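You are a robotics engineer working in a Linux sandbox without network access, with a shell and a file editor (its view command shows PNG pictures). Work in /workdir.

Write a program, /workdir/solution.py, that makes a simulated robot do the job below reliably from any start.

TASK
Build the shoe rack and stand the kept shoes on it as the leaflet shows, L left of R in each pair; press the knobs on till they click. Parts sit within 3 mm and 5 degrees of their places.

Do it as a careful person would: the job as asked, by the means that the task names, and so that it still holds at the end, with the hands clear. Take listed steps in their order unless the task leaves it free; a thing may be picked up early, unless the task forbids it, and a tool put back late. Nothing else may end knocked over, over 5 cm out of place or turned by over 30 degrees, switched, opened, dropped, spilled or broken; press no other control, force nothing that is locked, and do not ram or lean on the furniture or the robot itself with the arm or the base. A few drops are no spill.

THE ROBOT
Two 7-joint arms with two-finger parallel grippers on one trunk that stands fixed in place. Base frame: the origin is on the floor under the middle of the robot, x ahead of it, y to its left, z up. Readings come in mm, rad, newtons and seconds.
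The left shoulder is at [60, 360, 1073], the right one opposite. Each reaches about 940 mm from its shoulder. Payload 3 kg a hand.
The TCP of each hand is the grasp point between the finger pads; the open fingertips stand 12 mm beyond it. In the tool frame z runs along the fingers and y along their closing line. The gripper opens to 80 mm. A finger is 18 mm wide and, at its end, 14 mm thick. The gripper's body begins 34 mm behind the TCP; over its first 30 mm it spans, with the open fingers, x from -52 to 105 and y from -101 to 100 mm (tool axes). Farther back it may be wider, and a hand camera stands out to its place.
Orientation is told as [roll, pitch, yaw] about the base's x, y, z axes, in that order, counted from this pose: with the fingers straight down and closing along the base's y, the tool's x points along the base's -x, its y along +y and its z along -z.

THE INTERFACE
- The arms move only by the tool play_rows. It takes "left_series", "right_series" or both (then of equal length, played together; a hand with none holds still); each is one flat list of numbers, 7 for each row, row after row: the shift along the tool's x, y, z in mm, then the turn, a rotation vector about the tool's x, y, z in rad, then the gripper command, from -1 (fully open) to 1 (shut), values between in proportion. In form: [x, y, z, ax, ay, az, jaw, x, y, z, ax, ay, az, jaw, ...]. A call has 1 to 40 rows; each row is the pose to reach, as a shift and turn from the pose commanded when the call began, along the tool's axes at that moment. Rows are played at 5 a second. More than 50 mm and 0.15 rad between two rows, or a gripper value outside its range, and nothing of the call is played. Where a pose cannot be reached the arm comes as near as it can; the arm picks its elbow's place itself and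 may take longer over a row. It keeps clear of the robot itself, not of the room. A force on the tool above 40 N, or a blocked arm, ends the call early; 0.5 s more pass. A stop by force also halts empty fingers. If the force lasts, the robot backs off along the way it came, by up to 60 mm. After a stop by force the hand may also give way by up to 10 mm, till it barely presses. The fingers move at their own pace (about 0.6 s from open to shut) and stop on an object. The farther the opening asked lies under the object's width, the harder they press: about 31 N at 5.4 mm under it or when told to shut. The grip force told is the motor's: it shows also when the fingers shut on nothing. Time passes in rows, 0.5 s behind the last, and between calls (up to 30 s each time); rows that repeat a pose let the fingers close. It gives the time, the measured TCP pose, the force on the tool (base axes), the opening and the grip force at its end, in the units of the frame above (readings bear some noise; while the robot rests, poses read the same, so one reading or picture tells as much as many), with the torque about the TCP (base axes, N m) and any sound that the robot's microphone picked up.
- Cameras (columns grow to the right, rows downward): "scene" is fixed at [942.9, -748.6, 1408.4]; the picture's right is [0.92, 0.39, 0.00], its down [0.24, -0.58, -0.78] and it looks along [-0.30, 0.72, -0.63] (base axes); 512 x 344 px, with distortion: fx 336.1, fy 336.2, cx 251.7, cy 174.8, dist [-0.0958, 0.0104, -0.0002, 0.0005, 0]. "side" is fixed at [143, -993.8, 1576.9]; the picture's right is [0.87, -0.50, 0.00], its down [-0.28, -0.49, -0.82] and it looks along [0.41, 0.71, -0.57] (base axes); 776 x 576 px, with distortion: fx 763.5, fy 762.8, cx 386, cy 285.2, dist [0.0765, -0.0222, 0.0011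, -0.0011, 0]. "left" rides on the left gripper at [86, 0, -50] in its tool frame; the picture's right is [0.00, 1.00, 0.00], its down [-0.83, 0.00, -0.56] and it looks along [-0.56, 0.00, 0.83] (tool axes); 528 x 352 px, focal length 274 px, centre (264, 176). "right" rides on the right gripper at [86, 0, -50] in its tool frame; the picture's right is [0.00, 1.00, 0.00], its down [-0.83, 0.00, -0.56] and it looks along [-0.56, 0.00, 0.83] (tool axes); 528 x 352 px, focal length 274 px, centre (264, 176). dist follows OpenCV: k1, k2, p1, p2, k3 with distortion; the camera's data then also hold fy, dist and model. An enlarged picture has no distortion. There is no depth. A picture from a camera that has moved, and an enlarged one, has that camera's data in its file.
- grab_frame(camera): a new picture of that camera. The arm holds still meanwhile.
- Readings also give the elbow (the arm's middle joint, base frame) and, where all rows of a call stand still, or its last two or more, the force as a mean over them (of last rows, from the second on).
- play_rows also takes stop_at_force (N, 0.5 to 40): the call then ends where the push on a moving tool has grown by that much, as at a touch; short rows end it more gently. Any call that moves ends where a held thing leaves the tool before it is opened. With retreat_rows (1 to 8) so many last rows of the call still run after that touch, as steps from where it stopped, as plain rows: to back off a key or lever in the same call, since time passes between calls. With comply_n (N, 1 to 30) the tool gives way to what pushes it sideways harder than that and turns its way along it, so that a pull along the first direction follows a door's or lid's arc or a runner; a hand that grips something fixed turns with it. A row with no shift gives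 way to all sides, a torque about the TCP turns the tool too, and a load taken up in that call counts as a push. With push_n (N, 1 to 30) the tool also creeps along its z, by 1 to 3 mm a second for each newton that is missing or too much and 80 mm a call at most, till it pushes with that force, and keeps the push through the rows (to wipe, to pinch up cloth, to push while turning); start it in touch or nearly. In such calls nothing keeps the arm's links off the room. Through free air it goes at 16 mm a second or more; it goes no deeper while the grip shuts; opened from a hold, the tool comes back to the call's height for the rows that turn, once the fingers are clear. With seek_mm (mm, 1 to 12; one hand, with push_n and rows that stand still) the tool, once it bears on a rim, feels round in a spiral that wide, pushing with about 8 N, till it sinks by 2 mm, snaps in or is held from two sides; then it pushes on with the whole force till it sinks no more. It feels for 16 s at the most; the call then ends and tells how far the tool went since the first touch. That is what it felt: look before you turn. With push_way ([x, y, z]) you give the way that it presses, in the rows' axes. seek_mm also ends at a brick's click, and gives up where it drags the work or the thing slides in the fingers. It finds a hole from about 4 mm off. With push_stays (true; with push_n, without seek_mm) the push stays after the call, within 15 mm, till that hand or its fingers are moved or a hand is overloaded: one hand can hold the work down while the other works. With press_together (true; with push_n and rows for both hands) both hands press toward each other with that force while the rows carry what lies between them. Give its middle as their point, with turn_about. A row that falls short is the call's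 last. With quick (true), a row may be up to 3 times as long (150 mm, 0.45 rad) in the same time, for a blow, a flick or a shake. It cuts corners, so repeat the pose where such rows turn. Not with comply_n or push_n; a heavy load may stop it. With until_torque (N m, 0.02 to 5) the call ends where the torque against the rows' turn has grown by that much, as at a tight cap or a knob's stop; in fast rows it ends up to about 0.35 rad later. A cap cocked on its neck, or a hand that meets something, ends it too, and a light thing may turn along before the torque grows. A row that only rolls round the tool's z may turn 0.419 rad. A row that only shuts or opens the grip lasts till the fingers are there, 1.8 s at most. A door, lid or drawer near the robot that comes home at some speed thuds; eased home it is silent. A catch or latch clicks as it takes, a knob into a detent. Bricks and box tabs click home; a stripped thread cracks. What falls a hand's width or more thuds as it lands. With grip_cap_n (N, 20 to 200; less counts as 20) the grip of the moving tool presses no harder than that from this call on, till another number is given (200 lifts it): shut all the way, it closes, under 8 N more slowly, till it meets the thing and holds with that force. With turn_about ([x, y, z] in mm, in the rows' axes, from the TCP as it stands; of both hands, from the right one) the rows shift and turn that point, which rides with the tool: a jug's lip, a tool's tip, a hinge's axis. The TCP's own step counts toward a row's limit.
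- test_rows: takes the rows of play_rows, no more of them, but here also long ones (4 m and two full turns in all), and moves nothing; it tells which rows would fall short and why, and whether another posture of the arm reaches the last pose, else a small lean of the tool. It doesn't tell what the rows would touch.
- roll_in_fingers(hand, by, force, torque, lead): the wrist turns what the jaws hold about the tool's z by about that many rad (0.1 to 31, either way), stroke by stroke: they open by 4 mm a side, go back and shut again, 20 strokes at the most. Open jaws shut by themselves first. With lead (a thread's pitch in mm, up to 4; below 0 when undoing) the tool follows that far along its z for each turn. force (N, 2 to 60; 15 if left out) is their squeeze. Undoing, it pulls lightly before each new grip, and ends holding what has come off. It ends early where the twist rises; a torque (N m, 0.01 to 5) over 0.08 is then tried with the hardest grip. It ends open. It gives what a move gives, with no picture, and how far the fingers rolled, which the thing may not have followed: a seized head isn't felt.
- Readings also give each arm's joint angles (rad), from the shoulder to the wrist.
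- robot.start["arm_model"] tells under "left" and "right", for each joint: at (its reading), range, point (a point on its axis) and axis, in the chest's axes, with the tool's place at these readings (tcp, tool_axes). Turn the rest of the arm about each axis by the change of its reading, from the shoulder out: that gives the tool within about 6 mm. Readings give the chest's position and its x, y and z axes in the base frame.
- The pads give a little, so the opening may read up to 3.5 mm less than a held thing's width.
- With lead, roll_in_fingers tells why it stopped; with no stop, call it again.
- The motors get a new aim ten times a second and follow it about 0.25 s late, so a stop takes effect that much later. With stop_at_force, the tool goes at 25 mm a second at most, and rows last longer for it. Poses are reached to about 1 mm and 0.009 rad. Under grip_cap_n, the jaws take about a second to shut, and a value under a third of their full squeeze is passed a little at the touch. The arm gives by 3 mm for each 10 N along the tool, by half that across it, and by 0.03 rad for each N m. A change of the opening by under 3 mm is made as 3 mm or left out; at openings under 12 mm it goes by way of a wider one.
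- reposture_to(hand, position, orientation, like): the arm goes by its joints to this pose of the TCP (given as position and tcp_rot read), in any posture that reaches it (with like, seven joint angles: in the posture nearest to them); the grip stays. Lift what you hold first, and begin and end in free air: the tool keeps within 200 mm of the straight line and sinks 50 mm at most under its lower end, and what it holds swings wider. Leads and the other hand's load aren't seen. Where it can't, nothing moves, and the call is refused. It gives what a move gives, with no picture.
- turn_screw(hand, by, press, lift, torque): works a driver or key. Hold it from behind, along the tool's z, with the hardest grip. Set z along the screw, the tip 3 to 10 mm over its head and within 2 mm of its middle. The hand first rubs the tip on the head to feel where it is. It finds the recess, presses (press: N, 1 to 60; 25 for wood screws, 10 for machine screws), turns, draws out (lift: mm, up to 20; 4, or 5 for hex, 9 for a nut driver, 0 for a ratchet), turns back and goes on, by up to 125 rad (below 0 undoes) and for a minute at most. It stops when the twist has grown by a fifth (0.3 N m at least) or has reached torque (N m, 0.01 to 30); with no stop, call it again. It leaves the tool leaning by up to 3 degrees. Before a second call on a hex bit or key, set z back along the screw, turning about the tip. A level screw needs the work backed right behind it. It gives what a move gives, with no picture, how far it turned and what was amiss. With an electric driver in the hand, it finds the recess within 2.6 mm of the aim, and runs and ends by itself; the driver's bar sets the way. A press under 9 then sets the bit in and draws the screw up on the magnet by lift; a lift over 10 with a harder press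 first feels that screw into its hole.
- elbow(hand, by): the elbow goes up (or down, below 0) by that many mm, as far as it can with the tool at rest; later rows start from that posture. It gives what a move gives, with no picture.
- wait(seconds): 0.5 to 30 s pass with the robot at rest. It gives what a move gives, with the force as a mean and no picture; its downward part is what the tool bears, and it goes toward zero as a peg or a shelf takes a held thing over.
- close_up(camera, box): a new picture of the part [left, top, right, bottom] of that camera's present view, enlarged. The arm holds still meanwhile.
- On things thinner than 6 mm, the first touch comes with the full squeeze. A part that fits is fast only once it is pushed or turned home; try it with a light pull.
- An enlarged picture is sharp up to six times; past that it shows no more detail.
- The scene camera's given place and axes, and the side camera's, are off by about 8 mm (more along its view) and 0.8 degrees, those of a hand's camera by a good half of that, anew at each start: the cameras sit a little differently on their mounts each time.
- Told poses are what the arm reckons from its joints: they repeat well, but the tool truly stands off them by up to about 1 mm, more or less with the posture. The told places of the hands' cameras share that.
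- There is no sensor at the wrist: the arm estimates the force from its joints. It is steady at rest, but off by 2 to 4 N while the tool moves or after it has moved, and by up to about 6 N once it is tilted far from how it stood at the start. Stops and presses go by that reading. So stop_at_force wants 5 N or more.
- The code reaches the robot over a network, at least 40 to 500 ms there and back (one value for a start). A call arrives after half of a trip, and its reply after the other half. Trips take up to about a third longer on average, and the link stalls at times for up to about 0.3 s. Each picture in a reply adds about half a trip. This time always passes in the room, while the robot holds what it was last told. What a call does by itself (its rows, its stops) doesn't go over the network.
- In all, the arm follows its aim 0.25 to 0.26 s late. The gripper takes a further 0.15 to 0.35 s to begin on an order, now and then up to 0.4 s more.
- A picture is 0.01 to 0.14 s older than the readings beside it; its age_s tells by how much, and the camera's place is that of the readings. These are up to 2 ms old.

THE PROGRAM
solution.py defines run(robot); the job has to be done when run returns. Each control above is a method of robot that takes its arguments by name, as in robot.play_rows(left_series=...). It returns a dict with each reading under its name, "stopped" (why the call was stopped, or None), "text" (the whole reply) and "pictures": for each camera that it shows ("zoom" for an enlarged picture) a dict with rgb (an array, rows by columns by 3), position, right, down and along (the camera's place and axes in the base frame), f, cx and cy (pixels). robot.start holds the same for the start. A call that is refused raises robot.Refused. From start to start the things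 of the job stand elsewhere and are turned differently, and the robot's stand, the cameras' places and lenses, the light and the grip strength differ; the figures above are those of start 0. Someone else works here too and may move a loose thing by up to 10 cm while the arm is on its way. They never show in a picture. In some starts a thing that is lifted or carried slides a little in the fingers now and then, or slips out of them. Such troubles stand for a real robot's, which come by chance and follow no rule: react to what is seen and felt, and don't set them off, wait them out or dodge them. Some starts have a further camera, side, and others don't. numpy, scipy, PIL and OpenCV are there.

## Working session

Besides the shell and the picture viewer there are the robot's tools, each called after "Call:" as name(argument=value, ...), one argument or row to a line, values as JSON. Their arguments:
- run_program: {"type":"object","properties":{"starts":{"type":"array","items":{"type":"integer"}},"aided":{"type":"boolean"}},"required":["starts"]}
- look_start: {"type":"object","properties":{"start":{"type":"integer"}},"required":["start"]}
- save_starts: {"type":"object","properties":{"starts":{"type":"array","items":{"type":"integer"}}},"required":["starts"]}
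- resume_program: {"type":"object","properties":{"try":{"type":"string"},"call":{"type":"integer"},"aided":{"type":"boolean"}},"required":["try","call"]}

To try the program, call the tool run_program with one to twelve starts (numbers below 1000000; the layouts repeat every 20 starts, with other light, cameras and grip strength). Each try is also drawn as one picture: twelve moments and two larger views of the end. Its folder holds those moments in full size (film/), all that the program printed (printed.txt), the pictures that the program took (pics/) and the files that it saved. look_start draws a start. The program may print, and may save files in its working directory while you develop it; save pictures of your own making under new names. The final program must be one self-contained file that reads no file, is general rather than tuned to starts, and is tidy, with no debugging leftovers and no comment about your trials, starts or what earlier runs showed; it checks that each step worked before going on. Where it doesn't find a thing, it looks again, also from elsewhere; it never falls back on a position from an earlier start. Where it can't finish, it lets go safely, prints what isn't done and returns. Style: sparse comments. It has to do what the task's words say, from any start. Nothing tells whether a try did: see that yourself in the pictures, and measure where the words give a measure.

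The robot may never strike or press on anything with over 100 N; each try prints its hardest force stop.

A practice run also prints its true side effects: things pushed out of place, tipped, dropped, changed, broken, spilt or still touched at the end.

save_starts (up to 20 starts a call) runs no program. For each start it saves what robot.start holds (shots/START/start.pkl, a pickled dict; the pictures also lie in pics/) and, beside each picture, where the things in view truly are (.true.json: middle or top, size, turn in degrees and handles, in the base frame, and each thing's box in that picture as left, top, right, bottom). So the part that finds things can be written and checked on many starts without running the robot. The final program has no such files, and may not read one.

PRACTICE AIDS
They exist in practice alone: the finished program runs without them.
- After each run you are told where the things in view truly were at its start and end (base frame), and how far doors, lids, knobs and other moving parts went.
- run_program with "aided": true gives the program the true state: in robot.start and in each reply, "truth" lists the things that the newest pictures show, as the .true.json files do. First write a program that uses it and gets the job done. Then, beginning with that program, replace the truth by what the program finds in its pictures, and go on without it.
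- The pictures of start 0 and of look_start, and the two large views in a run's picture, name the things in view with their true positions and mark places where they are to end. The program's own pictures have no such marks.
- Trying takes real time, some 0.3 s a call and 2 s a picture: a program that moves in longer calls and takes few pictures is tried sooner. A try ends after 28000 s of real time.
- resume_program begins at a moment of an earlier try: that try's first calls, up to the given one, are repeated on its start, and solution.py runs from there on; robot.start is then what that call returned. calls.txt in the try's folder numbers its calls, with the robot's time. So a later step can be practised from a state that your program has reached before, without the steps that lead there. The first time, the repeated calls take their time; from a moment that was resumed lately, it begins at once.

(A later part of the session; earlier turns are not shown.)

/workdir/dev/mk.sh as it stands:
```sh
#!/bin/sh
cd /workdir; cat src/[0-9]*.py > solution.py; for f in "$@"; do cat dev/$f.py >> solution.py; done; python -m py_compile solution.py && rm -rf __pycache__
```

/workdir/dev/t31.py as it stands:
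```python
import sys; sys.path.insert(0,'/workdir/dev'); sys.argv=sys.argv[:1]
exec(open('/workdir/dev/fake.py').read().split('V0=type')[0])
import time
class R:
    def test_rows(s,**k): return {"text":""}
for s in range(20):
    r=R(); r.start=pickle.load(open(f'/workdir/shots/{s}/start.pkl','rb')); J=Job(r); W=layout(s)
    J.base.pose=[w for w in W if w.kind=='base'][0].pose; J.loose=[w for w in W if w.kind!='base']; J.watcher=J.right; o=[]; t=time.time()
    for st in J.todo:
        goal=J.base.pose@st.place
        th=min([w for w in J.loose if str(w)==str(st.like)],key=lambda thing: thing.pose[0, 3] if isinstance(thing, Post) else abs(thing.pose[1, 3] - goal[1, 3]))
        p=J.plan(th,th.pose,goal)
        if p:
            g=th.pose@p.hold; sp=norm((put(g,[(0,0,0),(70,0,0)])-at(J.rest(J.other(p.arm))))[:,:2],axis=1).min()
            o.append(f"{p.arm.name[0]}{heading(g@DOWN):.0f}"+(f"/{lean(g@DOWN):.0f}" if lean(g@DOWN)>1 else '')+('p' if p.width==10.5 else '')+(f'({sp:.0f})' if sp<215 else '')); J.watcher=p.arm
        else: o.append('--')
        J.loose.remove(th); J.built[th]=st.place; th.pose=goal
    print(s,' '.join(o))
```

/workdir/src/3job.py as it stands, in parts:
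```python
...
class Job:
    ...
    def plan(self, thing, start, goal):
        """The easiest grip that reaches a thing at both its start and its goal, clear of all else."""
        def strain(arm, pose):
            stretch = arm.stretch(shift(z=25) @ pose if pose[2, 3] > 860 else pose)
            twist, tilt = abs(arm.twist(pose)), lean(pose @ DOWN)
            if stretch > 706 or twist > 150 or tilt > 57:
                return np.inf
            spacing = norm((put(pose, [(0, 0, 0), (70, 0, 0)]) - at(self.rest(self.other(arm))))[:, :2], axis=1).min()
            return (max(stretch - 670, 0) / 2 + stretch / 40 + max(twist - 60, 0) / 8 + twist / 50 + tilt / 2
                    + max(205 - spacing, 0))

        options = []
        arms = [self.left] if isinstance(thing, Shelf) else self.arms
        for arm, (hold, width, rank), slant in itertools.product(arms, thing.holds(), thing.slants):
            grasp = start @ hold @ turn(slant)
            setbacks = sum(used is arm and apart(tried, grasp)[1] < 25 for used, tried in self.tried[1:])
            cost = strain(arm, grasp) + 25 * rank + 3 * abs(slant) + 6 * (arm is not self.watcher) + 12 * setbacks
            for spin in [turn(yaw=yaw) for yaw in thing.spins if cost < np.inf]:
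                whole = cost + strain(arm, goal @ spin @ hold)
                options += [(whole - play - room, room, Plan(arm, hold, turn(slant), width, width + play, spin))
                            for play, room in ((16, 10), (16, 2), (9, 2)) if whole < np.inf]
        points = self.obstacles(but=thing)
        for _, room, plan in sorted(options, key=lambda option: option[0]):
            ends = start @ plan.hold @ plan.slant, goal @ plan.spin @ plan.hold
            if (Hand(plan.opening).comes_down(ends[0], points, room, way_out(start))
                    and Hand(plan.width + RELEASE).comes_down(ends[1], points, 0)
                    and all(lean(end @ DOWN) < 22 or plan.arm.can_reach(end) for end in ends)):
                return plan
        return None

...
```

```bash
cd /workdir && sed -i 's/whole - play - room, room/whole - play - room \/ 4, room/; s/max(205 - spacing, 0)/max(195 - spacing, 0)/' src/3job.py && OMP_NUM_THREADS=1 python dev/t31.py; dev/mk.sh; awk 'length>120' solution.py; dev/lg 034_start48 350 362 | cut -c1-170
```

```text
0 r93/7 r86 r93/20 l3/20 l3/20 l3/20 l-31 r33/20 l-57/20 r33 l-57 r1/25 r87p r-5/7 r1
1 r94 r87 r91(185) l1 l1 l-89 l34 r51 l-9 l-39 l-39 l3 r88p r-4 r2
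2 r92 r85 r91/14 l1/7 l1/14 l-89 l-2 r1/7 l-29/7 r1 l1 r1/20 -- r-6 r0
3 r92 r85 r87(194) l-3 l-3 l-93 l-5 r8 l-52 r38 r38 r1 r86p r-6 r0
4 r94 r87 r92/14(207) l2 l2 l-88 l15 r30/7 l-0 l-0 l-0 l3/7 r88p r-4 r2
5 r95 r88 l0/27 l0 l0 l-90 l-24 r88 l-32 l-62 l-32 l4 r89p r-3 r3
6 r92 r85 l-4 l-4 l-4 l-94 l-10 l-129 l-9 l-39 l-39 l1 r86p r-6 r0
7 r94 r87 r93/7(185) l3 l3 l-87 l28 r26 l-4 l-4 l-4 r3/7 r88p r-4 r2
8 r94 r87 l1/27 l1 l1 l-89 l15 r87/14 l-33 l-93 l-33 l3 r88p r-4 r2
9 r92 r85 r90/14(205) l0 l0 l-90 l-61 r117 l-63 l-63 l-63 l1/14 r86p r-6 r0
10 r94 r87 r92/14(213) l2 l2 l-88 l-105 r32 l-28 l-28 l-28 r3/14 r88p r-4 r2
11 r94 r87 r92(187) l2 l2 l-88 l8 r118 l-92 r58 r88 r3 r88p r-4 r2
12 r96 r89 l1/14 l1 l1 l-89 l-75 r81 l-9 l-69 l-39 l5 r90p r-2 r4
13 r95/14 r88 l-2/14 l-2 l-2 l-92 l4 r27/7 l-63 l-63 l-63 l4 r89/8p r-3 r3
14 r96 r89 l-3/14 l-3 l-3 l-93 l-87 r22 l-8 l-38 l-38 r5 r90p r-2 r4
15 r92 r85 r91/20 l1 l1 l-89 l8 r6 l-24 l-24 l-24 l1/7 r86p r-6 r0
16 r96 r89 l0 l0 l0 l-90 l11 l-28 l-28 l-28 l-28 l5 r90p r-2 r4
17 r94 r87 l-86 l4 l4 l-86 l43 r36 l-24 r36 r36 r3 r88p r-4 r2
18 r93 r86 l0 l0 l0 l-90 l4 r26 l-4 l-4 l-4 l2 r87p r-5 r1
19 r94 r87 r94/7 l4/7 l4/27 l-86 l9 r53/7 l-7/7 r53 l-37 r3/7 r84/8p r-4 r2
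 351 fit299 rack [105] s0.93 [-1.9 -0.1 -1.5] [-0.2 0.5 -0.] err [-2.7 -1.6] z -1.8 yaw 0.1 tilt 0.5/0
 353 fit300 attempt-sight knob [106] s0.99 [4. 2.1 -0.4] [-0. -0. 1.1] err [-2.4 -0.2] z 0.0 yaw -0.0 tilt 0.0/0
 353 fit301 attempt-sight knob [106] s1.00 [0.2 -0.3 -0.3] [-0. -0. 0.4] err [-2.2 -0.5] z -0.3 yaw 0.0 tilt 0.0/0
 355 fit302 attempt-sight knob [106, 107] s1.00 [0.9 -1. -1.] [0. 0. 3.8] err [-1.5 -1.2] z -0.9 yaw 0.0 tilt 0.0/0
 355 fit303 attempt-sight knob [107] s1.00 [0.1 0.3 0.5] [0. -0. 3.9] err [-1.4 -0.9] z -0.4 yaw 0.0 tilt 0.1/0
 355 PRINT Trouble: the knob needs another grip where it is now
 358 fit304 attempt-sight knob [108] s1.00 [-0.5 0.4 -0.2] [-0. -0. 0.9] err [-2. -0.8] z -1.1 yaw 0.0 tilt 0.0/0
 358 fit305 attempt-sight knob [108] s1.00 [0.1 -0.1 -0.2] [-0. -0. 0.3] err [-1.8 -0.9] z -1.3 yaw 0.0 tilt 0.0/0
 360 fit306 attempt-sight knob [108, 109] s0.50 [0.1 -0.1 -0.1] [-0. -0. 0.7] err [-11.8 28.1] z -1.3 yaw -0.0 tilt 0.0/0
 360 fit307 attempt-sight knob [109] s0.00 [0. 0. 0.] [-0. -0. -0.] err [-11.8 28.1] z -1.3 yaw -0.0 tilt 0.0/0
 360 PRINT Trouble: the knob is not where it was
```

```bash
cd /workdir && OMP_NUM_THREADS=1 timeout 500 python dev/fake.py 2 2>&1 | grep -v "hand hits" | tail -5; dev/mk.sh dbg; df -h /workdir | tail -1
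```

```text
Trouble: no grip took the strap shoe R straight to its place
Trouble: no grip took the strap shoe R straight to its place
layout 2 errors 1 1 1 1 1 1 1 1 1 0 2 2 1 1 1 346 calls 103 pics 49 s
/dev/vda        252G  7.9G   74G  10% /
```

Call:
run_program(
  starts=[112,113,114,115,116,117,118,119,121,127,131,122],
  aided=true,
)

```text
start 112: the program ran to its end; ended at 1074 s after 683 calls; force stops 0; side effects: none; picture: runs/035_start112/film.png
truly, at the start (base frame, mm): shoe rack base middle [663.0, 106.0, 757.0], turned -85.0 degrees; slatted rack shelf middle [542.0, 541.0, 751.0], turned -165.0 degrees; rack post middle [494.0, 319.0, 823.0], turned -89.0 degrees; rack post middle [569.0, 319.0, 823.0], turned -89.0 degrees; rack post middle [644.0, 320.0, 823.0], turned -89.0 degrees; rack post middle [719.0, 321.0, 823.0], turned -89.0 degrees; toddler boot middle [695.0, -294.0, 784.0], turned -84.0 degrees; toddler boot middle [526.0, -134.0, 784.0], turned -91.0 degrees; toddler strap shoe middle [530.0, -218.0, 767.0], turned -85.0 degrees; toddler strap shoe middle [688.0, -127.0, 767.0], turned -90.0 degrees; toddler trainer middle [533.0, -301.0, 774.0], turned -92.0 degrees; toddler trainer middle [691.0, -210.0, 774.0], turned -86.0 degrees; rack knob middle [494.0, 145.0, 756.0], turned 82.0 degrees; rack knob middle [486.0, 92.0, 756.0], turned 82.0 degrees; rack knob middle [478.0, 38.0, 756.0], turned 82.0 degrees; rack knob middle [470.0, -15.0, 756.0], turned 82.0 degrees
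truly, at the end (base frame, mm): shoe rack base middle [663.0, 106.0, 757.0], turned -85.0 degrees; slatted rack shelf middle [700.0, 121.0, 866.0], turned -164.0 degrees; rack post middle [744.0, -34.0, 835.0], turned -175.0 degrees; rack post middle [716.0, 254.0, 835.0], turned -175.0 degrees; rack post middle [582.0, 246.0, 835.0], turned -85.0 degrees; toddler boot middle [661.0, 137.0, 801.0], turned -84.0 degrees; toddler boot middle [666.0, 73.0, 801.0], turned -85.0 degrees; toddler strap shoe middle [530.0, -218.0, 767.0], turned -85.0 degrees; toddler strap shoe middle [688.0, -127.0, 767.0], turned -90.0 degrees; toddler trainer middle [533.0, -301.0, 774.0], turned -92.0 degrees; toddler trainer middle [692.0, -210.0, 774.0], turned -86.0 degrees; rack knob middle [494.0, 145.0, 756.0], turned 82.0 degrees; rack knob middle [486.0, 92.0, 756.0], turned 82.0 degrees; rack knob middle [478.0, 38.0, 756.0], turned 82.0 degrees; rack knob middle [470.0, -15.0, 756.0], turned 82.0 degrees; white power plug middle [469.0, -593.0, 758.0], turned 0.0 degrees
Not done: shelf, knob, knob, knob, knob, strap shoe L, strap shoe R, trainer L, trainer R

start 113: the program ran to its end; ended at 1061 s after 446 calls; force stops 0; side effects: none; picture: runs/035_start113/film.png
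truly, at the start (base frame, mm): shoe rack base middle [703.0, 109.0, 757.0], turned -94.0 degrees; slatted rack shelf middle [699.0, 513.0, 751.0], turned -86.0 degrees; rack post middle [559.0, 325.0, 823.0], turned -92.0 degrees; rack post middle [634.0, 323.0, 823.0], turned -92.0 degrees; rack post middle [709.0, 320.0, 823.0], turned -92.0 degrees; rack post middle [784.0, 318.0, 823.0], turned -92.0 degrees; toddler boot middle [727.0, -303.0, 784.0], turned -85.0 degrees; toddler boot middle [563.0, -139.0, 784.0], turned -92.0 degrees; toddler strap shoe middle [564.0, -223.0, 767.0], turned -86.0 degrees; toddler strap shoe middle [725.0, -136.0, 767.0], turned -91.0 degrees; toddler trainer middle [565.0, -306.0, 774.0], turned -93.0 degrees; toddler trainer middle [726.0, -219.0, 774.0], turned -87.0 degrees; rack knob middle [523.0, 181.0, 756.0], turned 87.0 degrees; rack knob middle [520.0, 127.0, 756.0], turned 87.0 degrees; rack knob middle [518.0, 73.0, 756.0], turned 87.0 degrees; rack knob middle [515.0, 19.0, 756.0], turned 87.0 degrees
truly, at the end (base frame, mm): shoe rack base middle [703.0, 109.0, 757.0], turned -94.0 degrees; slatted rack shelf middle [703.0, 109.0, 890.0], turned 176.0 degrees; rack post middle [760.0, -43.0, 835.0], turned -95.0 degrees; rack post middle [783.0, 250.0, 835.0], turned 176.0 degrees; rack post middle [625.0, -33.0, 835.0], turned 175.0 degrees; rack post middle [647.0, 261.0, 835.0], turned -94.0 degrees; toddler boot middle [706.0, 140.0, 801.0], turned -93.0 degrees; toddler boot middle [701.0, 77.0, 801.0], turned -95.0 degrees; toddler strap shoe middle [711.0, 207.0, 911.0], turned -94.0 degrees; toddler strap shoe middle [706.0, 145.0, 911.0], turned -94.0 degrees; toddler trainer middle [700.0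, 74.0, 918.0], turned -94.0 degrees; toddler trainer middle [697.0, 10.0, 918.0], turned -94.0 degrees; rack knob middle [783.0, 250.0, 914.0], turned 59.0 degrees; rack knob middle [647.0, 261.0, 914.0], turned 83.0 degrees; rack knob middle [625.0, -33.0, 914.0], turned 54.0 degrees; rack knob middle [760.0, -43.0, 914.0], turned 89.0 degrees

start 114: the program ran to its end; ended at 849 s after 417 calls; force stops 0; side effects: none; picture: runs/035_start114/film.png
truly, at the start (base frame, mm): shoe rack base middle [604.0, 9.0, 757.0], turned -92.0 degrees; slatted rack shelf middle [554.0, 446.0, 751.0], turned 3.0 degrees; rack post middle [464.0, 237.0, 823.0], turned -93.0 degrees; rack post middle [539.0, 234.0, 823.0], turned -93.0 degrees; rack post middle [614.0, 230.0, 823.0], turned -93.0 degrees; rack post middle [689.0, 227.0, 823.0], turned -93.0 degrees; toddler boot middle [636.0, -401.0, 784.0], turned -84.0 degrees; toddler boot middle [468.0, -240.0, 784.0], turned -91.0 degrees; toddler strap shoe middle [471.0, -324.0, 767.0], turned -85.0 degrees; toddler strap shoe middle [630.0, -234.0, 767.0], turned -90.0 degrees; toddler trainer middle [474.0, -407.0, 774.0], turned -92.0 degrees; toddler trainer middle [633.0, -317.0, 774.0], turned -86.0 degrees; rack knob middle [444.0, 60.0, 756.0], turned 82.0 degrees; rack knob middle [436.0, 7.0, 756.0], turned 82.0 degrees; rack knob middle [429.0, -47.0, 756.0], turned 82.0 degrees; rack knob middle [422.0, -100.0, 756.0], turned 82.0 degrees
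truly, at the end (base frame, mm): shoe rack base middle [604.0, 9.0, 757.0], turned -92.0 degrees; slatted rack shelf middle [603.0, 9.0, 890.0], turned -2.0 degrees; rack post middle [666.0, -140.0, 835.0], turned 178.0 degrees; rack post middle [678.0, 153.0, 835.0], turned 178.0 degrees; rack post middle [530.0, -135.0, 835.0], turned 178.0 degrees; rack post middle [542.0, 158.0, 835.0], turned -92.0 degrees; toddler boot middle [605.0, 41.0, 801.0], turned -91.0 degrees; toddler boot middle [602.0, -22.0, 801.0], turned -93.0 degrees; toddler strap shoe middle [608.0, 107.0, 911.0], turned -93.0 degrees; toddler strap shoe middle [604.0, 45.0, 911.0], turned -91.0 degrees; toddler trainer middle [602.0, -25.0, 918.0], turned -92.0 degrees; toddler trainer middle [599.0, -89.0, 918.0], turned -93.0 degrees; rack knob middle [678.0, 153.0, 914.0], turned 53.0 degrees; rack knob middle [542.0, 158.0, 914.0], turned 50.0 degrees; rack knob middle [530.0, -135.0, 914.0], turned 22.0 degrees; rack knob middle [666.0, -140.0, 914.0], turned 111.0 degrees

start 115: the program ran to its end; ended at 931 s after 444 calls; force stops 0; side effects: none; picture: runs/035_start115/film.png
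truly, at the start (base frame, mm): shoe rack base middle [696.0, 69.0, 757.0], turned -91.0 degrees; slatted rack shelf middle [700.0, 446.0, 751.0], turned 98.0 degrees; rack post middle [563.0, 274.0, 823.0], turned -89.0 degrees; rack post middle [637.0, 276.0, 823.0], turned -89.0 degrees; rack post middle [712.0, 278.0, 823.0], turned -89.0 degrees; rack post middle [787.0, 279.0, 823.0], turned -89.0 degrees; toddler boot middle [723.0, -354.0, 784.0], turned -88.0 degrees; toddler boot middle [566.0, -182.0, 784.0], turned -95.0 degrees; toddler strap shoe middle [563.0, -265.0, 767.0], turned -89.0 degrees; toddler strap shoe middle [728.0, -187.0, 767.0], turned -94.0 degrees; toddler trainer middle [561.0, -348.0, 774.0], turned -96.0 degrees; toddler trainer middle [725.0, -270.0, 774.0], turned -90.0 degrees; rack knob middle [528.0, 138.0, 756.0], turned 96.0 degrees; rack knob middle [534.0, 84.0, 756.0], turned 96.0 degrees; rack knob middle [540.0, 30.0, 756.0], turned 96.0 degrees; rack knob middle [546.0, -23.0, 756.0], turned 96.0 degrees
truly, at the end (base frame, mm): shoe rack base middle [696.0, 69.0, 757.0], turned -91.0 degrees; slatted rack shelf middle [696.0, 69.0, 890.0], turned -1.0 degrees; rack post middle [762.0, -79.0, 835.0], turned -90.0 degrees; rack post middle [765.0, 215.0, 835.0], turned 179.0 degrees; rack post middle [626.0, -78.0, 835.0], turned 179.0 degrees; rack post middle [629.0, 216.0, 835.0], turned -91.0 degrees; toddler boot middle [696.0, 101.0, 801.0], turned -90.0 degrees; toddler boot middle [694.0, 37.0, 801.0], turned -91.0 degrees; toddler strap shoe middle [697.0, 168.0, 911.0], turned -90.0 degrees; toddler strap shoe middle [696.0, 105.0, 911.0], turned -91.0 degrees; toddler trainer middle [695.0, 34.0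, 918.0], turned -91.0 degrees; toddler trainer middle [694.0, -30.0, 918.0], turned -90.0 degrees; rack knob middle [765.0, 215.0, 914.0], turned 63.0 degrees; rack knob middle [629.0, 216.0, 914.0], turned 65.0 degrees; rack knob middle [626.0, -78.0, 914.0], turned 11.0 degrees; rack knob middle [762.0, -79.0, 914.0], turned 156.0 degrees

start 116: the program ran to its end; ended at 1067 s after 415 calls; force stops 0; side effects: none; picture: runs/035_start116/film.png
truly, at the start (base frame, mm): shoe rack base middle [551.0, 149.0, 757.0], turned -88.0 degrees; slatted rack shelf middle [476.0, 546.0, 751.0], turned 101.0 degrees; rack post middle [380.0, 369.0, 823.0], turned -90.0 degrees; rack post middle [455.0, 369.0, 823.0], turned -90.0 degrees; rack post middle [530.0, 369.0, 823.0], turned -90.0 degrees; rack post middle [605.0, 369.0, 823.0], turned -90.0 degrees; toddler boot middle [579.0, -250.0, 784.0], turned -84.0 degrees; toddler boot middle [411.0, -90.0, 784.0], turned -91.0 degrees; toddler strap shoe middle [414.0, -173.0, 767.0], turned -85.0 degrees; toddler strap shoe middle [573.0, -83.0, 767.0], turned -90.0 degrees; toddler trainer middle [417.0, -256.0, 774.0], turned -92.0 degrees; toddler trainer middle [576.0, -166.0, 774.0], turned -86.0 degrees; rack knob middle [367.0, 226.0, 756.0], turned 92.0 degrees; rack knob middle [370.0, 172.0, 756.0], turned 92.0 degrees; rack knob middle [372.0, 118.0, 756.0], turned 92.0 degrees; rack knob middle [374.0, 64.0, 756.0], turned 92.0 degrees
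truly, at the end (base frame, mm): shoe rack base middle [551.0, 149.0, 757.0], turned -88.0 degrees; slatted rack shelf middle [552.0, 149.0, 890.0], turned 2.0 degrees; rack post middle [624.0, 4.0, 835.0], turned -178.0 degrees; rack post middle [615.0, 298.0, 835.0], turned -178.0 degrees; rack post middle [488.0, 0.0, 835.0], turned -178.0 degrees; rack post middle [479.0, 293.0, 835.0], turned -88.0 degrees; toddler boot middle [550.0, 180.0, 801.0], turned -86.0 degrees; toddler boot middle [552.0, 116.0, 801.0], turned -88.0 degrees; toddler strap shoe middle [547.0, 246.0, 911.0], turned -88.0 degrees; toddler strap shoe middle [551.0, 185.0, 911.0], turned -87.0 degrees; toddler trainer middle [553.0, 113.0, 918.0], turned -88.0 degrees; toddler trainer middle [556.0, 50.0, 918.0], turned -88.0 degrees; rack knob middle [615.0, 298.0, 914.0], turned 65.0 degrees; rack knob middle [479.0, 293.0, 914.0], turned 65.0 degrees; rack knob middle [488.0, 0.0, 914.0], turned 34.0 degrees; rack knob middle [624.0, 4.0, 914.0], turned 34.0 degrees

start 117: the program ran to its end; ended at 826 s after 379 calls; force stops 0; side effects: none; picture: runs/035_start117/film.png
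truly, at the start (base frame, mm): shoe rack base middle [558.0, -1.0, 757.0], turned -86.0 degrees; slatted rack shelf middle [517.0, 445.0, 751.0], turned -47.0 degrees; rack post middle [409.0, 216.0, 823.0], turned -86.0 degrees; rack post middle [484.0, 221.0, 823.0], turned -86.0 degrees; rack post middle [559.0, 226.0, 823.0], turned -86.0 degrees; rack post middle [634.0, 231.0, 823.0], turned -86.0 degrees; toddler boot middle [565.0, -401.0, 784.0], turned -86.0 degrees; toddler boot middle [404.0, -234.0, 784.0], turned -93.0 degrees; toddler strap shoe middle [403.0, -317.0, 767.0], turned -87.0 degrees; toddler strap shoe middle [566.0, -234.0, 767.0], turned -92.0 degrees; toddler trainer middle [403.0, -401.0, 774.0], turned -94.0 degrees; toddler trainer middle [565.0, -317.0, 774.0], turned -88.0 degrees; rack knob middle [378.0, 90.0, 756.0], turned 96.0 degrees; rack knob middle [384.0, 36.0, 756.0], turned 96.0 degrees; rack knob middle [390.0, -17.0, 756.0], turned 96.0 degrees; rack knob middle [396.0, -71.0, 756.0], turned 96.0 degrees
truly, at the end (base frame, mm): shoe rack base middle [558.0, -1.0, 757.0], turned -86.0 degrees; slatted rack shelf middle [558.0, 0.0, 890.0], turned -176.0 degrees; rack post middle [635.0, -143.0, 835.0], turned -87.0 degrees; rack post middle [617.0, 150.0, 835.0], turned -87.0 degrees; rack post middle [499.0, -152.0, 835.0], turned -177.0 degrees; rack post middle [481.0, 142.0, 835.0], turned -87.0 degrees; toddler boot middle [556.0, 29.0, 801.0], turned -86.0 degrees; toddler boot middle [560.0, -33.0, 801.0], turned -87.0 degrees; toddler strap shoe middle [553.0, 97.0, 911.0], turned -87.0 degrees; toddler strap shoe middle [557.0, 34.0, 911.0], turned -86.0 degrees; toddler trainer middle [561.0,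 -36.0, 918.0], turned -86.0 degrees; toddler trainer middle [564.0, -99.0, 918.0], turned -87.0 degrees; rack knob middle [617.0, 150.0, 914.0], turned 68.0 degrees; rack knob middle [481.0, 142.0, 914.0], turned 39.0 degrees; rack knob middle [499.0, -152.0, 914.0], turned 123.0 degrees; rack knob middle [635.0, -143.0, 914.0], turned 144.0 degrees

start 118: the program ran to its end; ended at 888 s after 429 calls; force stops 0; side effects: none; picture: runs/035_start118/film.png
truly, at the start (base frame, mm): shoe rack base middle [556.0, 103.0, 757.0], turned -89.0 degrees; slatted rack shelf middle [574.0, 486.0, 751.0], turned -86.0 degrees; rack post middle [414.0, 328.0, 823.0], turned -90.0 degrees; rack post middle [489.0, 328.0, 823.0], turned -90.0 degrees; rack post middle [564.0, 328.0, 823.0], turned -90.0 degrees; rack post middle [639.0, 328.0, 823.0], turned -90.0 degrees; toddler boot middle [577.0, -294.0, 784.0], turned -87.0 degrees; toddler boot middle [417.0, -125.0, 784.0], turned -94.0 degrees; toddler strap shoe middle [416.0, -209.0, 767.0], turned -88.0 degrees; toddler strap shoe middle [579.0, -127.0, 767.0], turned -93.0 degrees; toddler trainer middle [415.0, -292.0, 774.0], turned -95.0 degrees; toddler trainer middle [578.0, -210.0, 774.0], turned -89.0 degrees; rack knob middle [408.0, 194.0, 756.0], turned 86.0 degrees; rack knob middle [405.0, 140.0, 756.0], turned 86.0 degrees; rack knob middle [401.0, 87.0, 756.0], turned 86.0 degrees; rack knob middle [398.0, 33.0, 756.0], turned 86.0 degrees
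truly, at the end (base frame, mm): shoe rack base middle [556.0, 103.0, 757.0], turned -89.0 degrees; slatted rack shelf middle [555.0, 103.0, 890.0], turned -179.0 degrees; rack post middle [626.0, -43.0, 835.0], turned -179.0 degrees; rack post middle [622.0, 251.0, 835.0], turned -179.0 degrees; rack post middle [489.0, -45.0, 835.0], turned -179.0 degrees; rack post middle [486.0, 249.0, 835.0], turned -89.0 degrees; toddler boot middle [554.0, 134.0, 801.0], turned -88.0 degrees; toddler boot middle [556.0, 70.0, 801.0], turned -89.0 degrees; toddler strap shoe middle [554.0, 202.0, 911.0], turned -89.0 degrees; toddler strap shoe middle [555.0, 140.0, 911.0], turned -89.0 degrees; toddler trainer middle [556.0, 67.0, 918.0], turned -89.0 degrees; toddler trainer middle [557.0, 4.0, 918.0], turned -90.0 degrees; rack knob middle [622.0, 251.0, 914.0], turned 42.0 degrees; rack knob middle [486.0, 249.0, 914.0], turned 30.0 degrees; rack knob middle [489.0, -45.0, 914.0], turned 4.0 degrees; rack knob middle [626.0, -43.0, 914.0], turned -3.0 degrees

start 119: the program ran to its end; ended at 781 s after 368 calls; force stops 0; side effects: none; picture: runs/035_start119/film.png
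truly, at the start (base frame, mm): shoe rack base middle [744.0, -44.0, 757.0], turned -87.0 degrees; slatted rack shelf middle [756.0, 379.0, 751.0], turned -81.0 degrees; rack post middle [577.0, 166.0, 823.0], turned -86.0 degrees; rack post middle [651.0, 172.0, 823.0], turned -86.0 degrees; rack post middle [726.0, 177.0, 823.0], turned -86.0 degrees; rack post middle [801.0, 183.0, 823.0], turned -86.0 degrees; toddler boot middle [782.0, -448.0, 784.0], turned -86.0 degrees; toddler boot middle [620.0, -281.0, 784.0], turned -93.0 degrees; toddler strap shoe middle [620.0, -365.0, 767.0], turned -87.0 degrees; toddler strap shoe middle [784.0, -263.0, 767.0], turned -96.0 degrees; toddler trainer middle [620.0, -448.0, 774.0], turned -94.0 degrees; toddler trainer middle [782.0, -364.0, 774.0], turned -88.0 degrees; rack knob middle [581.0, 23.0, 756.0], turned 83.0 degrees; rack knob middle [574.0, -31.0, 756.0], turned 83.0 degrees; rack knob middle [568.0, -84.0, 756.0], turned 83.0 degrees; rack knob middle [562.0, -138.0, 756.0], turned 83.0 degrees
truly, at the end (base frame, mm): shoe rack base middle [744.0, -44.0, 757.0], turned -87.0 degrees; slatted rack shelf middle [744.0, -45.0, 890.0], turned -177.0 degrees; rack post middle [820.0, -188.0, 835.0], turned -87.0 degrees; rack post middle [804.0, 106.0, 835.0], turned 3.0 degrees; rack post middle [684.0, -195.0, 835.0], turned -176.0 degrees; rack post middle [668.0, 99.0, 835.0], turned -87.0 degrees; toddler boot middle [742.0, -13.0, 801.0], turned -85.0 degrees; toddler boot middle [746.0, -77.0, 801.0], turned -87.0 degrees; toddler strap shoe middle [739.0, 54.0, 911.0], turned -87.0 degrees; toddler strap shoe middle [742.0, -8.0, 911.0], turned -85.0 degrees; toddler trainer middle [748.0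, -80.0, 918.0], turned -87.0 degrees; toddler trainer middle [750.0, -142.0, 918.0], turned -87.0 degrees; rack knob middle [804.0, 106.0, 914.0], turned 55.0 degrees; rack knob middle [668.0, 99.0, 914.0], turned 136.0 degrees; rack knob middle [684.0, -195.0, 914.0], turned 115.0 degrees; rack knob middle [820.0, -188.0, 914.0], turned 56.0 degrees

start 121: the program ran to its end; ended at 851 s after 410 calls; force stops 0; side effects: none; picture: runs/035_start121/film.png
truly, at the start (base frame, mm): shoe rack base middle [656.0, 51.0, 757.0], turned -90.0 degrees; slatted rack shelf middle [629.0, 494.0, 751.0], turned 124.0 degrees; rack post middle [487.0, 262.0, 823.0], turned -89.0 degrees; rack post middle [562.0, 263.0, 823.0], turned -89.0 degrees; rack post middle [637.0, 265.0, 823.0], turned -89.0 degrees; rack post middle [712.0, 267.0, 823.0], turned -89.0 degrees; toddler boot middle [685.0, -346.0, 784.0], turned -86.0 degrees; toddler boot middle [523.0, -179.0, 784.0], turned -93.0 degrees; toddler strap shoe middle [523.0, -263.0, 767.0], turned -87.0 degrees; toddler strap shoe middle [685.0, -179.0, 767.0], turned -92.0 degrees; toddler trainer middle [523.0, -346.0, 774.0], turned -94.0 degrees; toddler trainer middle [685.0, -262.0, 774.0], turned -88.0 degrees; rack knob middle [499.0, 97.0, 756.0], turned 81.0 degrees; rack knob middle [491.0, 44.0, 756.0], turned 81.0 degrees; rack knob middle [483.0, -10.0, 756.0], turned 81.0 degrees; rack knob middle [475.0, -63.0, 756.0], turned 81.0 degrees
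truly, at the end (base frame, mm): shoe rack base middle [656.0, 51.0, 757.0], turned -90.0 degrees; slatted rack shelf middle [656.0, 51.0, 890.0], turned 0.0 degrees; rack post middle [725.0, -95.0, 835.0], turned -90.0 degrees; rack post middle [724.0, 199.0, 835.0], turned -180.0 degrees; rack post middle [589.0, -96.0, 835.0], turned -180.0 degrees; rack post middle [588.0, 198.0, 835.0], turned -90.0 degrees; toddler boot middle [656.0, 82.0, 801.0], turned -89.0 degrees; toddler boot middle [656.0, 19.0, 801.0], turned -90.0 degrees; toddler strap shoe middle [656.0, 149.0, 911.0], turned -89.0 degrees; toddler strap shoe middle [656.0, 85.0, 911.0], turned -89.0 degrees; toddler trainer middle [657.0, 17.0, 918.0], turned -90.0 degrees; toddler trainer middle [658.0, -47.0, 918.0], turned -90.0 degrees; rack knob middle [724.0, 199.0, 914.0], turned 10.0 degrees; rack knob middle [588.0, 198.0, 914.0], turned 39.0 degrees; rack knob middle [590.0, -96.0, 914.0], turned 105.0 degrees; rack knob middle [725.0, -95.0, 914.0], turned 114.0 degrees

start 127: the program ran to its end; ended at 842 s after 395 calls; force stops 0; side effects: none; picture: runs/035_start127/film.png
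truly, at the start (base frame, mm): shoe rack base middle [672.0, 49.0, 757.0], turned -89.0 degrees; slatted rack shelf middle [654.0, 493.0, 751.0], turned 118.0 degrees; rack post middle [511.0, 268.0, 823.0], turned -87.0 degrees; rack post middle [586.0, 272.0, 823.0], turned -87.0 degrees; rack post middle [661.0, 277.0, 823.0], turned -87.0 degrees; rack post middle [736.0, 281.0, 823.0], turned -87.0 degrees; toddler boot middle [689.0, -353.0, 784.0], turned -86.0 degrees; toddler boot middle [527.0, -187.0, 784.0], turned -93.0 degrees; toddler strap shoe middle [527.0, -270.0, 767.0], turned -87.0 degrees; toddler strap shoe middle [689.0, -187.0, 767.0], turned -92.0 degrees; toddler trainer middle [527.0, -353.0, 774.0], turned -94.0 degrees; toddler trainer middle [689.0, -270.0, 774.0], turned -88.0 degrees; rack knob middle [517.0, 159.0, 756.0], turned 86.0 degrees; rack knob middle [513.0, 105.0, 756.0], turned 86.0 degrees; rack knob middle [509.0, 51.0, 756.0], turned 86.0 degrees; rack knob middle [505.0, -3.0, 756.0], turned 86.0 degrees
truly, at the end (base frame, mm): shoe rack base middle [672.0, 49.0, 757.0], turned -89.0 degrees; slatted rack shelf middle [671.0, 49.0, 890.0], turned 1.0 degrees; rack post middle [742.0, -97.0, 835.0], turned -89.0 degrees; rack post middle [738.0, 197.0, 835.0], turned -179.0 degrees; rack post middle [606.0, -99.0, 835.0], turned 180.0 degrees; rack post middle [602.0, 195.0, 835.0], turned -90.0 degrees; toddler boot middle [672.0, 81.0, 801.0], turned -88.0 degrees; toddler boot middle [672.0, 16.0, 801.0], turned -90.0 degrees; toddler strap shoe middle [672.0, 147.0, 911.0], turned -89.0 degrees; toddler strap shoe middle [672.0, 85.0, 911.0], turned -88.0 degrees; toddler trainer middle [672.0, 14.0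, 918.0], turned -89.0 degrees; toddler trainer middle [673.0, -49.0, 918.0], turned -89.0 degrees; rack knob middle [738.0, 197.0, 914.0], turned 29.0 degrees; rack knob middle [602.0, 195.0, 914.0], turned 24.0 degrees; rack knob middle [606.0, -99.0, 914.0], turned -3.0 degrees; rack knob middle [742.0, -97.0, 914.0], turned 115.0 degrees

start 131: the program ran to its end; ended at 829 s after 371 calls; force stops 0; side effects: none; picture: runs/035_start131/film.png
truly, at the start (base frame, mm): shoe rack base middle [623.0, -57.0, 757.0], turned -96.0 degrees; slatted rack shelf middle [578.0, 340.0, 751.0], turned 98.0 degrees; rack post middle [439.0, 183.0, 823.0], turned -88.0 degrees; rack post middle [513.0, 186.0, 823.0], turned -88.0 degrees; rack post middle [588.0, 189.0, 823.0], turned -88.0 degrees; rack post middle [663.0, 192.0, 823.0], turned -88.0 degrees; toddler boot middle [626.0, -457.0, 784.0], turned -86.0 degrees; toddler boot middle [465.0, -289.0, 784.0], turned -93.0 degrees; toddler strap shoe middle [464.0, -373.0, 767.0], turned -87.0 degrees; toddler strap shoe middle [627.0, -290.0, 767.0], turned -92.0 degrees; toddler trainer middle [464.0, -456.0, 774.0], turned -94.0 degrees; toddler trainer middle [626.0, -373.0, 774.0], turned -88.0 degrees; rack knob middle [434.0, 15.0, 756.0], turned 88.0 degrees; rack knob middle [432.0, -39.0, 756.0], turned 88.0 degrees; rack knob middle [430.0, -93.0, 756.0], turned 88.0 degrees; rack knob middle [429.0, -147.0, 756.0], turned 88.0 degrees
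truly, at the end (base frame, mm): shoe rack base middle [623.0, -57.0, 757.0], turned -96.0 degrees; slatted rack shelf middle [622.0, -57.0, 890.0], turned -6.0 degrees; rack post middle [676.0, -210.0, 835.0], turned -96.0 degrees; rack post middle [705.0, 82.0, 835.0], turned -95.0 degrees; rack post middle [541.0, -197.0, 835.0], turned -96.0 degrees; rack post middle [570.0, 96.0, 835.0], turned -96.0 degrees; toddler boot middle [626.0, -26.0, 801.0], turned -95.0 degrees; toddler boot middle [620.0, -89.0, 801.0], turned -96.0 degrees; toddler strap shoe middle [634.0, 41.0, 911.0], turned -96.0 degrees; toddler strap shoe middle [626.0, -21.0, 911.0], turned -95.0 degrees; toddler trainer middle [620.0, -92.0, 918.0], turned -95.0 degrees; toddler trainer middle [614.0, -155.0, 918.0], turned -96.0 degrees; rack knob middle [705.0, 82.0, 914.0], turned 121.0 degrees; rack knob middle [570.0, 96.0, 914.0], turned 97.0 degrees; rack knob middle [541.0, -197.0, 914.0], turned 80.0 degrees; rack knob middle [676.0, -210.0, 914.0], turned 110.0 degrees

start 122: the program ran to its end; ended at 912 s after 384 calls; force stops 0; side effects: none; picture: runs/035_start122/film.png
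truly, at the start (base frame, mm): shoe rack base middle [744.0, 13.0, 757.0], turned -90.0 degrees; slatted rack shelf middle [724.0, 378.0, 751.0], turned -92.0 degrees; rack post middle [604.0, 226.0, 823.0], turned -89.0 degrees; rack post middle [679.0, 227.0, 823.0], turned -89.0 degrees; rack post middle [754.0, 229.0, 823.0], turned -89.0 degrees; rack post middle [829.0, 230.0, 823.0], turned -89.0 degrees; toddler boot middle [791.0, -404.0, 784.0], turned -88.0 degrees; toddler boot middle [636.0, -231.0, 784.0], turned -95.0 degrees; toddler strap shoe middle [633.0, -315.0, 767.0], turned -89.0 degrees; toddler strap shoe middle [791.0, -227.0, 767.0], turned 103.0 degrees; toddler trainer middle [629.0, -398.0, 774.0], turned -96.0 degrees; toddler trainer middle [794.0, -321.0, 774.0], turned -90.0 degrees; rack knob middle [592.0, 85.0, 756.0], turned 91.0 degrees; rack knob middle [593.0, 31.0, 756.0], turned 91.0 degrees; rack knob middle [594.0, -23.0, 756.0], turned 91.0 degrees; rack knob middle [595.0, -77.0, 756.0], turned 91.0 degrees
truly, at the end (base frame, mm): shoe rack base middle [744.0, 13.0, 757.0], turned -90.0 degrees; slatted rack shelf middle [744.0, 13.0, 890.0], turned 180.0 degrees; rack post middle [812.0, -135.0, 835.0], turned 180.0 degrees; rack post middle [813.0, 159.0, 835.0], turned -89.0 degrees; rack post middle [676.0, -134.0, 835.0], turned -180.0 degrees; rack post middle [677.0, 160.0, 835.0], turned -90.0 degrees; toddler boot middle [744.0, 44.0, 801.0], turned -89.0 degrees; toddler boot middle [744.0, -19.0, 801.0], turned -91.0 degrees; toddler strap shoe middle [745.0, 111.0, 911.0], turned -90.0 degrees; toddler strap shoe middle [744.0, 48.0, 911.0], turned -90.0 degrees; toddler trainer middle [745.0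, -23.0, 918.0], turned -90.0 degrees; toddler trainer middle [745.0, -85.0, 918.0], turned -91.0 degrees; rack knob middle [813.0, 159.0, 914.0], turned 89.0 degrees; rack knob middle [677.0, 160.0, 914.0], turned 33.0 degrees; rack knob middle [676.0, -134.0, 914.0], turned 158.0 degrees; rack knob middle [812.0, -135.0, 914.0], turned 121.0 degrees
```

```bash
cd /workdir && dev/pr 035 | cut -c1-220 | head -70
```

```text
112: 178 OUT; 201 no grip took shelf straight to its place; 277 no shelf is in sight;+++++ 683 Not done: shelf, knob, knob, knob, knob, strap shoe L, ;
113: 306 strap shoe L is not where it was;
114:
115: 71 OUT; 89 shoe met something over its place; 111 rack's corner is not where it was;
116: 184 OUT; 391 trainer R is not where it was;
117:
118: 272 knob is not where it was;
119: 64 boot R is not where it was;
121: 300 strap shoe L is not where it was;
122: 333 no grip took strap shoe R straight to its place;
127: 321 strap shoe L is not where it was;
131:
```

```bash
cd /workdir && ls runs/035_start112 | head -20 && wc -l src/*.py && cat dev/lg
```

```text
calls.txt
film
film.png
fits.pkk
joints.txt
log.txt
pics
printed.txt
solution.py
v001_calibrate-view.pk
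v001_calibrate-view.png
v002_calibrate-view.pk
v002_calibrate-view.png
v003_calibrate-view.pk
v003_calibrate-view.png
v004_calibrate-view.pk
v004_calibrate-view.png
v005_calibrate-view.pk
v005_calibrate-view.png
v006_calibrate-view.pk
  499 src/1core.py
  481 src/2see.py
  612 src/3job.py
 1592 total
#!/bin/sh
# lg RUN FROM TO [grep]
awk -v a=$2 -v b=$3 '$1>=a && $1<=b' /workdir/runs/$1/log.txt | grep -v "notice" | grep -E "${4:-.}" | sed -e 's/stopped in row [0-9]* ([a-z]* hand): the force on the tool changed by as much as was asked; the c*/TOUCH/; s/spot_rack-measure_rack base/rack/; s/-measure_held/-held/; s/-measure_rack base/-rack/; s/  */ /g; s/\[ /[/g; s/ \]/]/g' | cut -c1-170
```

```bash
cd /workdir && dev/lg 035_start112 160 290 | cut -c1-150 | head -120
```

```text
 162 fit139 rack [56] s0.95 [1.8 1.3 -0.3] [0.2 0.1 -0.] err [1.3 0.4] z -0.5 yaw -0.0 tilt 0.2/0
 165 fit140 watch_posts-rack [56, 57, 58, 59] s0.97 [0. 0.2 -0.1] [-0. -0. 0.] err [1.3 0.6] z -0.6 yaw -0.0 tilt 0.2/0
 167 fit141 attempt-sight shelf [60] s0.98 [-0.8 0.7 -0.2] [-0.1 -0. -0.1] err [-0.3 -1.4] z -0.9 yaw -0.2 tilt 0.1/0
 167 fit142 attempt-sight shelf [60] s0.97 [0. -0. -0.1] [-0.1 -0. -0.] err [-0.3 -1.5] z -1.0 yaw -0.3 tilt 0.2/0
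 169 fit143 attempt-sight shelf [60, 61] s0.97 [0. -0. -0.1] [-0.1 -0. 0.] err [-0.3 -1.5] z -1.0 yaw -0.2 tilt 0.1/0
 169 fit144 attempt-sight shelf [61] s0.95 [-0.1 0.1 0.1] [0. 0. 0.] err [-0.5 -1.4] z -0.9 yaw -0.2 tilt 0.1/0
 172 take-feel left [465.1, 519.4, 761.9] [0. 0. -75.] F [0.5, -1.2, 0.8] w 26.6 0.1 t352 el [268 362 1325]
 173 bottom_out-feel left [465.5, 519.2, 761.2] [0. 0. -75.] F [1.0, -0.7, 1.0] w 26.6 0.1 TOUCH t353 el [269 362 1324]
 175 take-jaws left [465.8, 519.1, 762.3] [0. 0. -75.] F [-0.2, -0.9, 0.2] w 9.9 32.8 t356 el [268 362 1324]
 178 travel-go left [586.8, 111.4, 972.3] [0. -0. -85.] F [-0.7, 0.3, 2.3] w 0.0 22.4 stopped in row 14 (left hand): the held thing left the tool; the
 178 PRINT Trouble: stopped in row 14 (left hand): the held thing left the tool; the commanded pose is now the measured one
 201 PRINT Trouble: no grip took the shelf straight to its place
 229 fit449 find-tumbled shelf [78, 82, 86, 90, 94] s0.33 [-1.4 2.1 4.2] [1.4 -0. 1.] err [-168.8 0.6] z 8.0 yaw -65.0 tilt 81.2/30
 234 fit498 find-tumbled shelf [82, 86, 90, 94, 98] s0.35 [1.9 2.6 1.8] [2.2 0.5 1.8] err [-166.6 0.8] z 4.5 yaw -65.0 tilt 81.3/30
 234 fit499 find-tumbled shelf [82, 86, 90, 94, 98] s0.36 [0.3 2.7 -2.2] [-1.2 0.9 0.4] err [-95.5 148.7] z -2.8 yaw 76.9 tilt 47.1/30
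 234 fit500 find-tumbled shelf [82, 86, 90, 94, 98] s0.36 [0.6 2.4 -2.] [-1.1 0.9 0.3] err [-95.5 148.7] z -2.8 yaw 76.9 tilt 47.1/30
 234 fit501 find-tumbled shelf [82, 86, 90, 94, 98] s0.36 [-0.3 3.5 -2.5] [-1.3 0.8 0.5] err [-95.4 148.7] z -2.8 yaw 76.9 tilt 47.1/30
 234 fit502 find-tumbled shelf [82, 86, 90, 94, 98] s0.36 [0.4 3.1 -2.2] [-1.2 0.8 0.3] err [-95.4 148.7] z -2.8 yaw 76.9 tilt 47.1/30
 234 fit503 find-tumbled shelf [82, 86, 90, 94, 98] s0.36 [-0.2 3.6 -2.5] [-1.3 0.8 0.5] err [-95.4 148.7] z -2.8 yaw 76.9 tilt 47.1/30
 277 PRINT Trouble: no shelf is in sight
```

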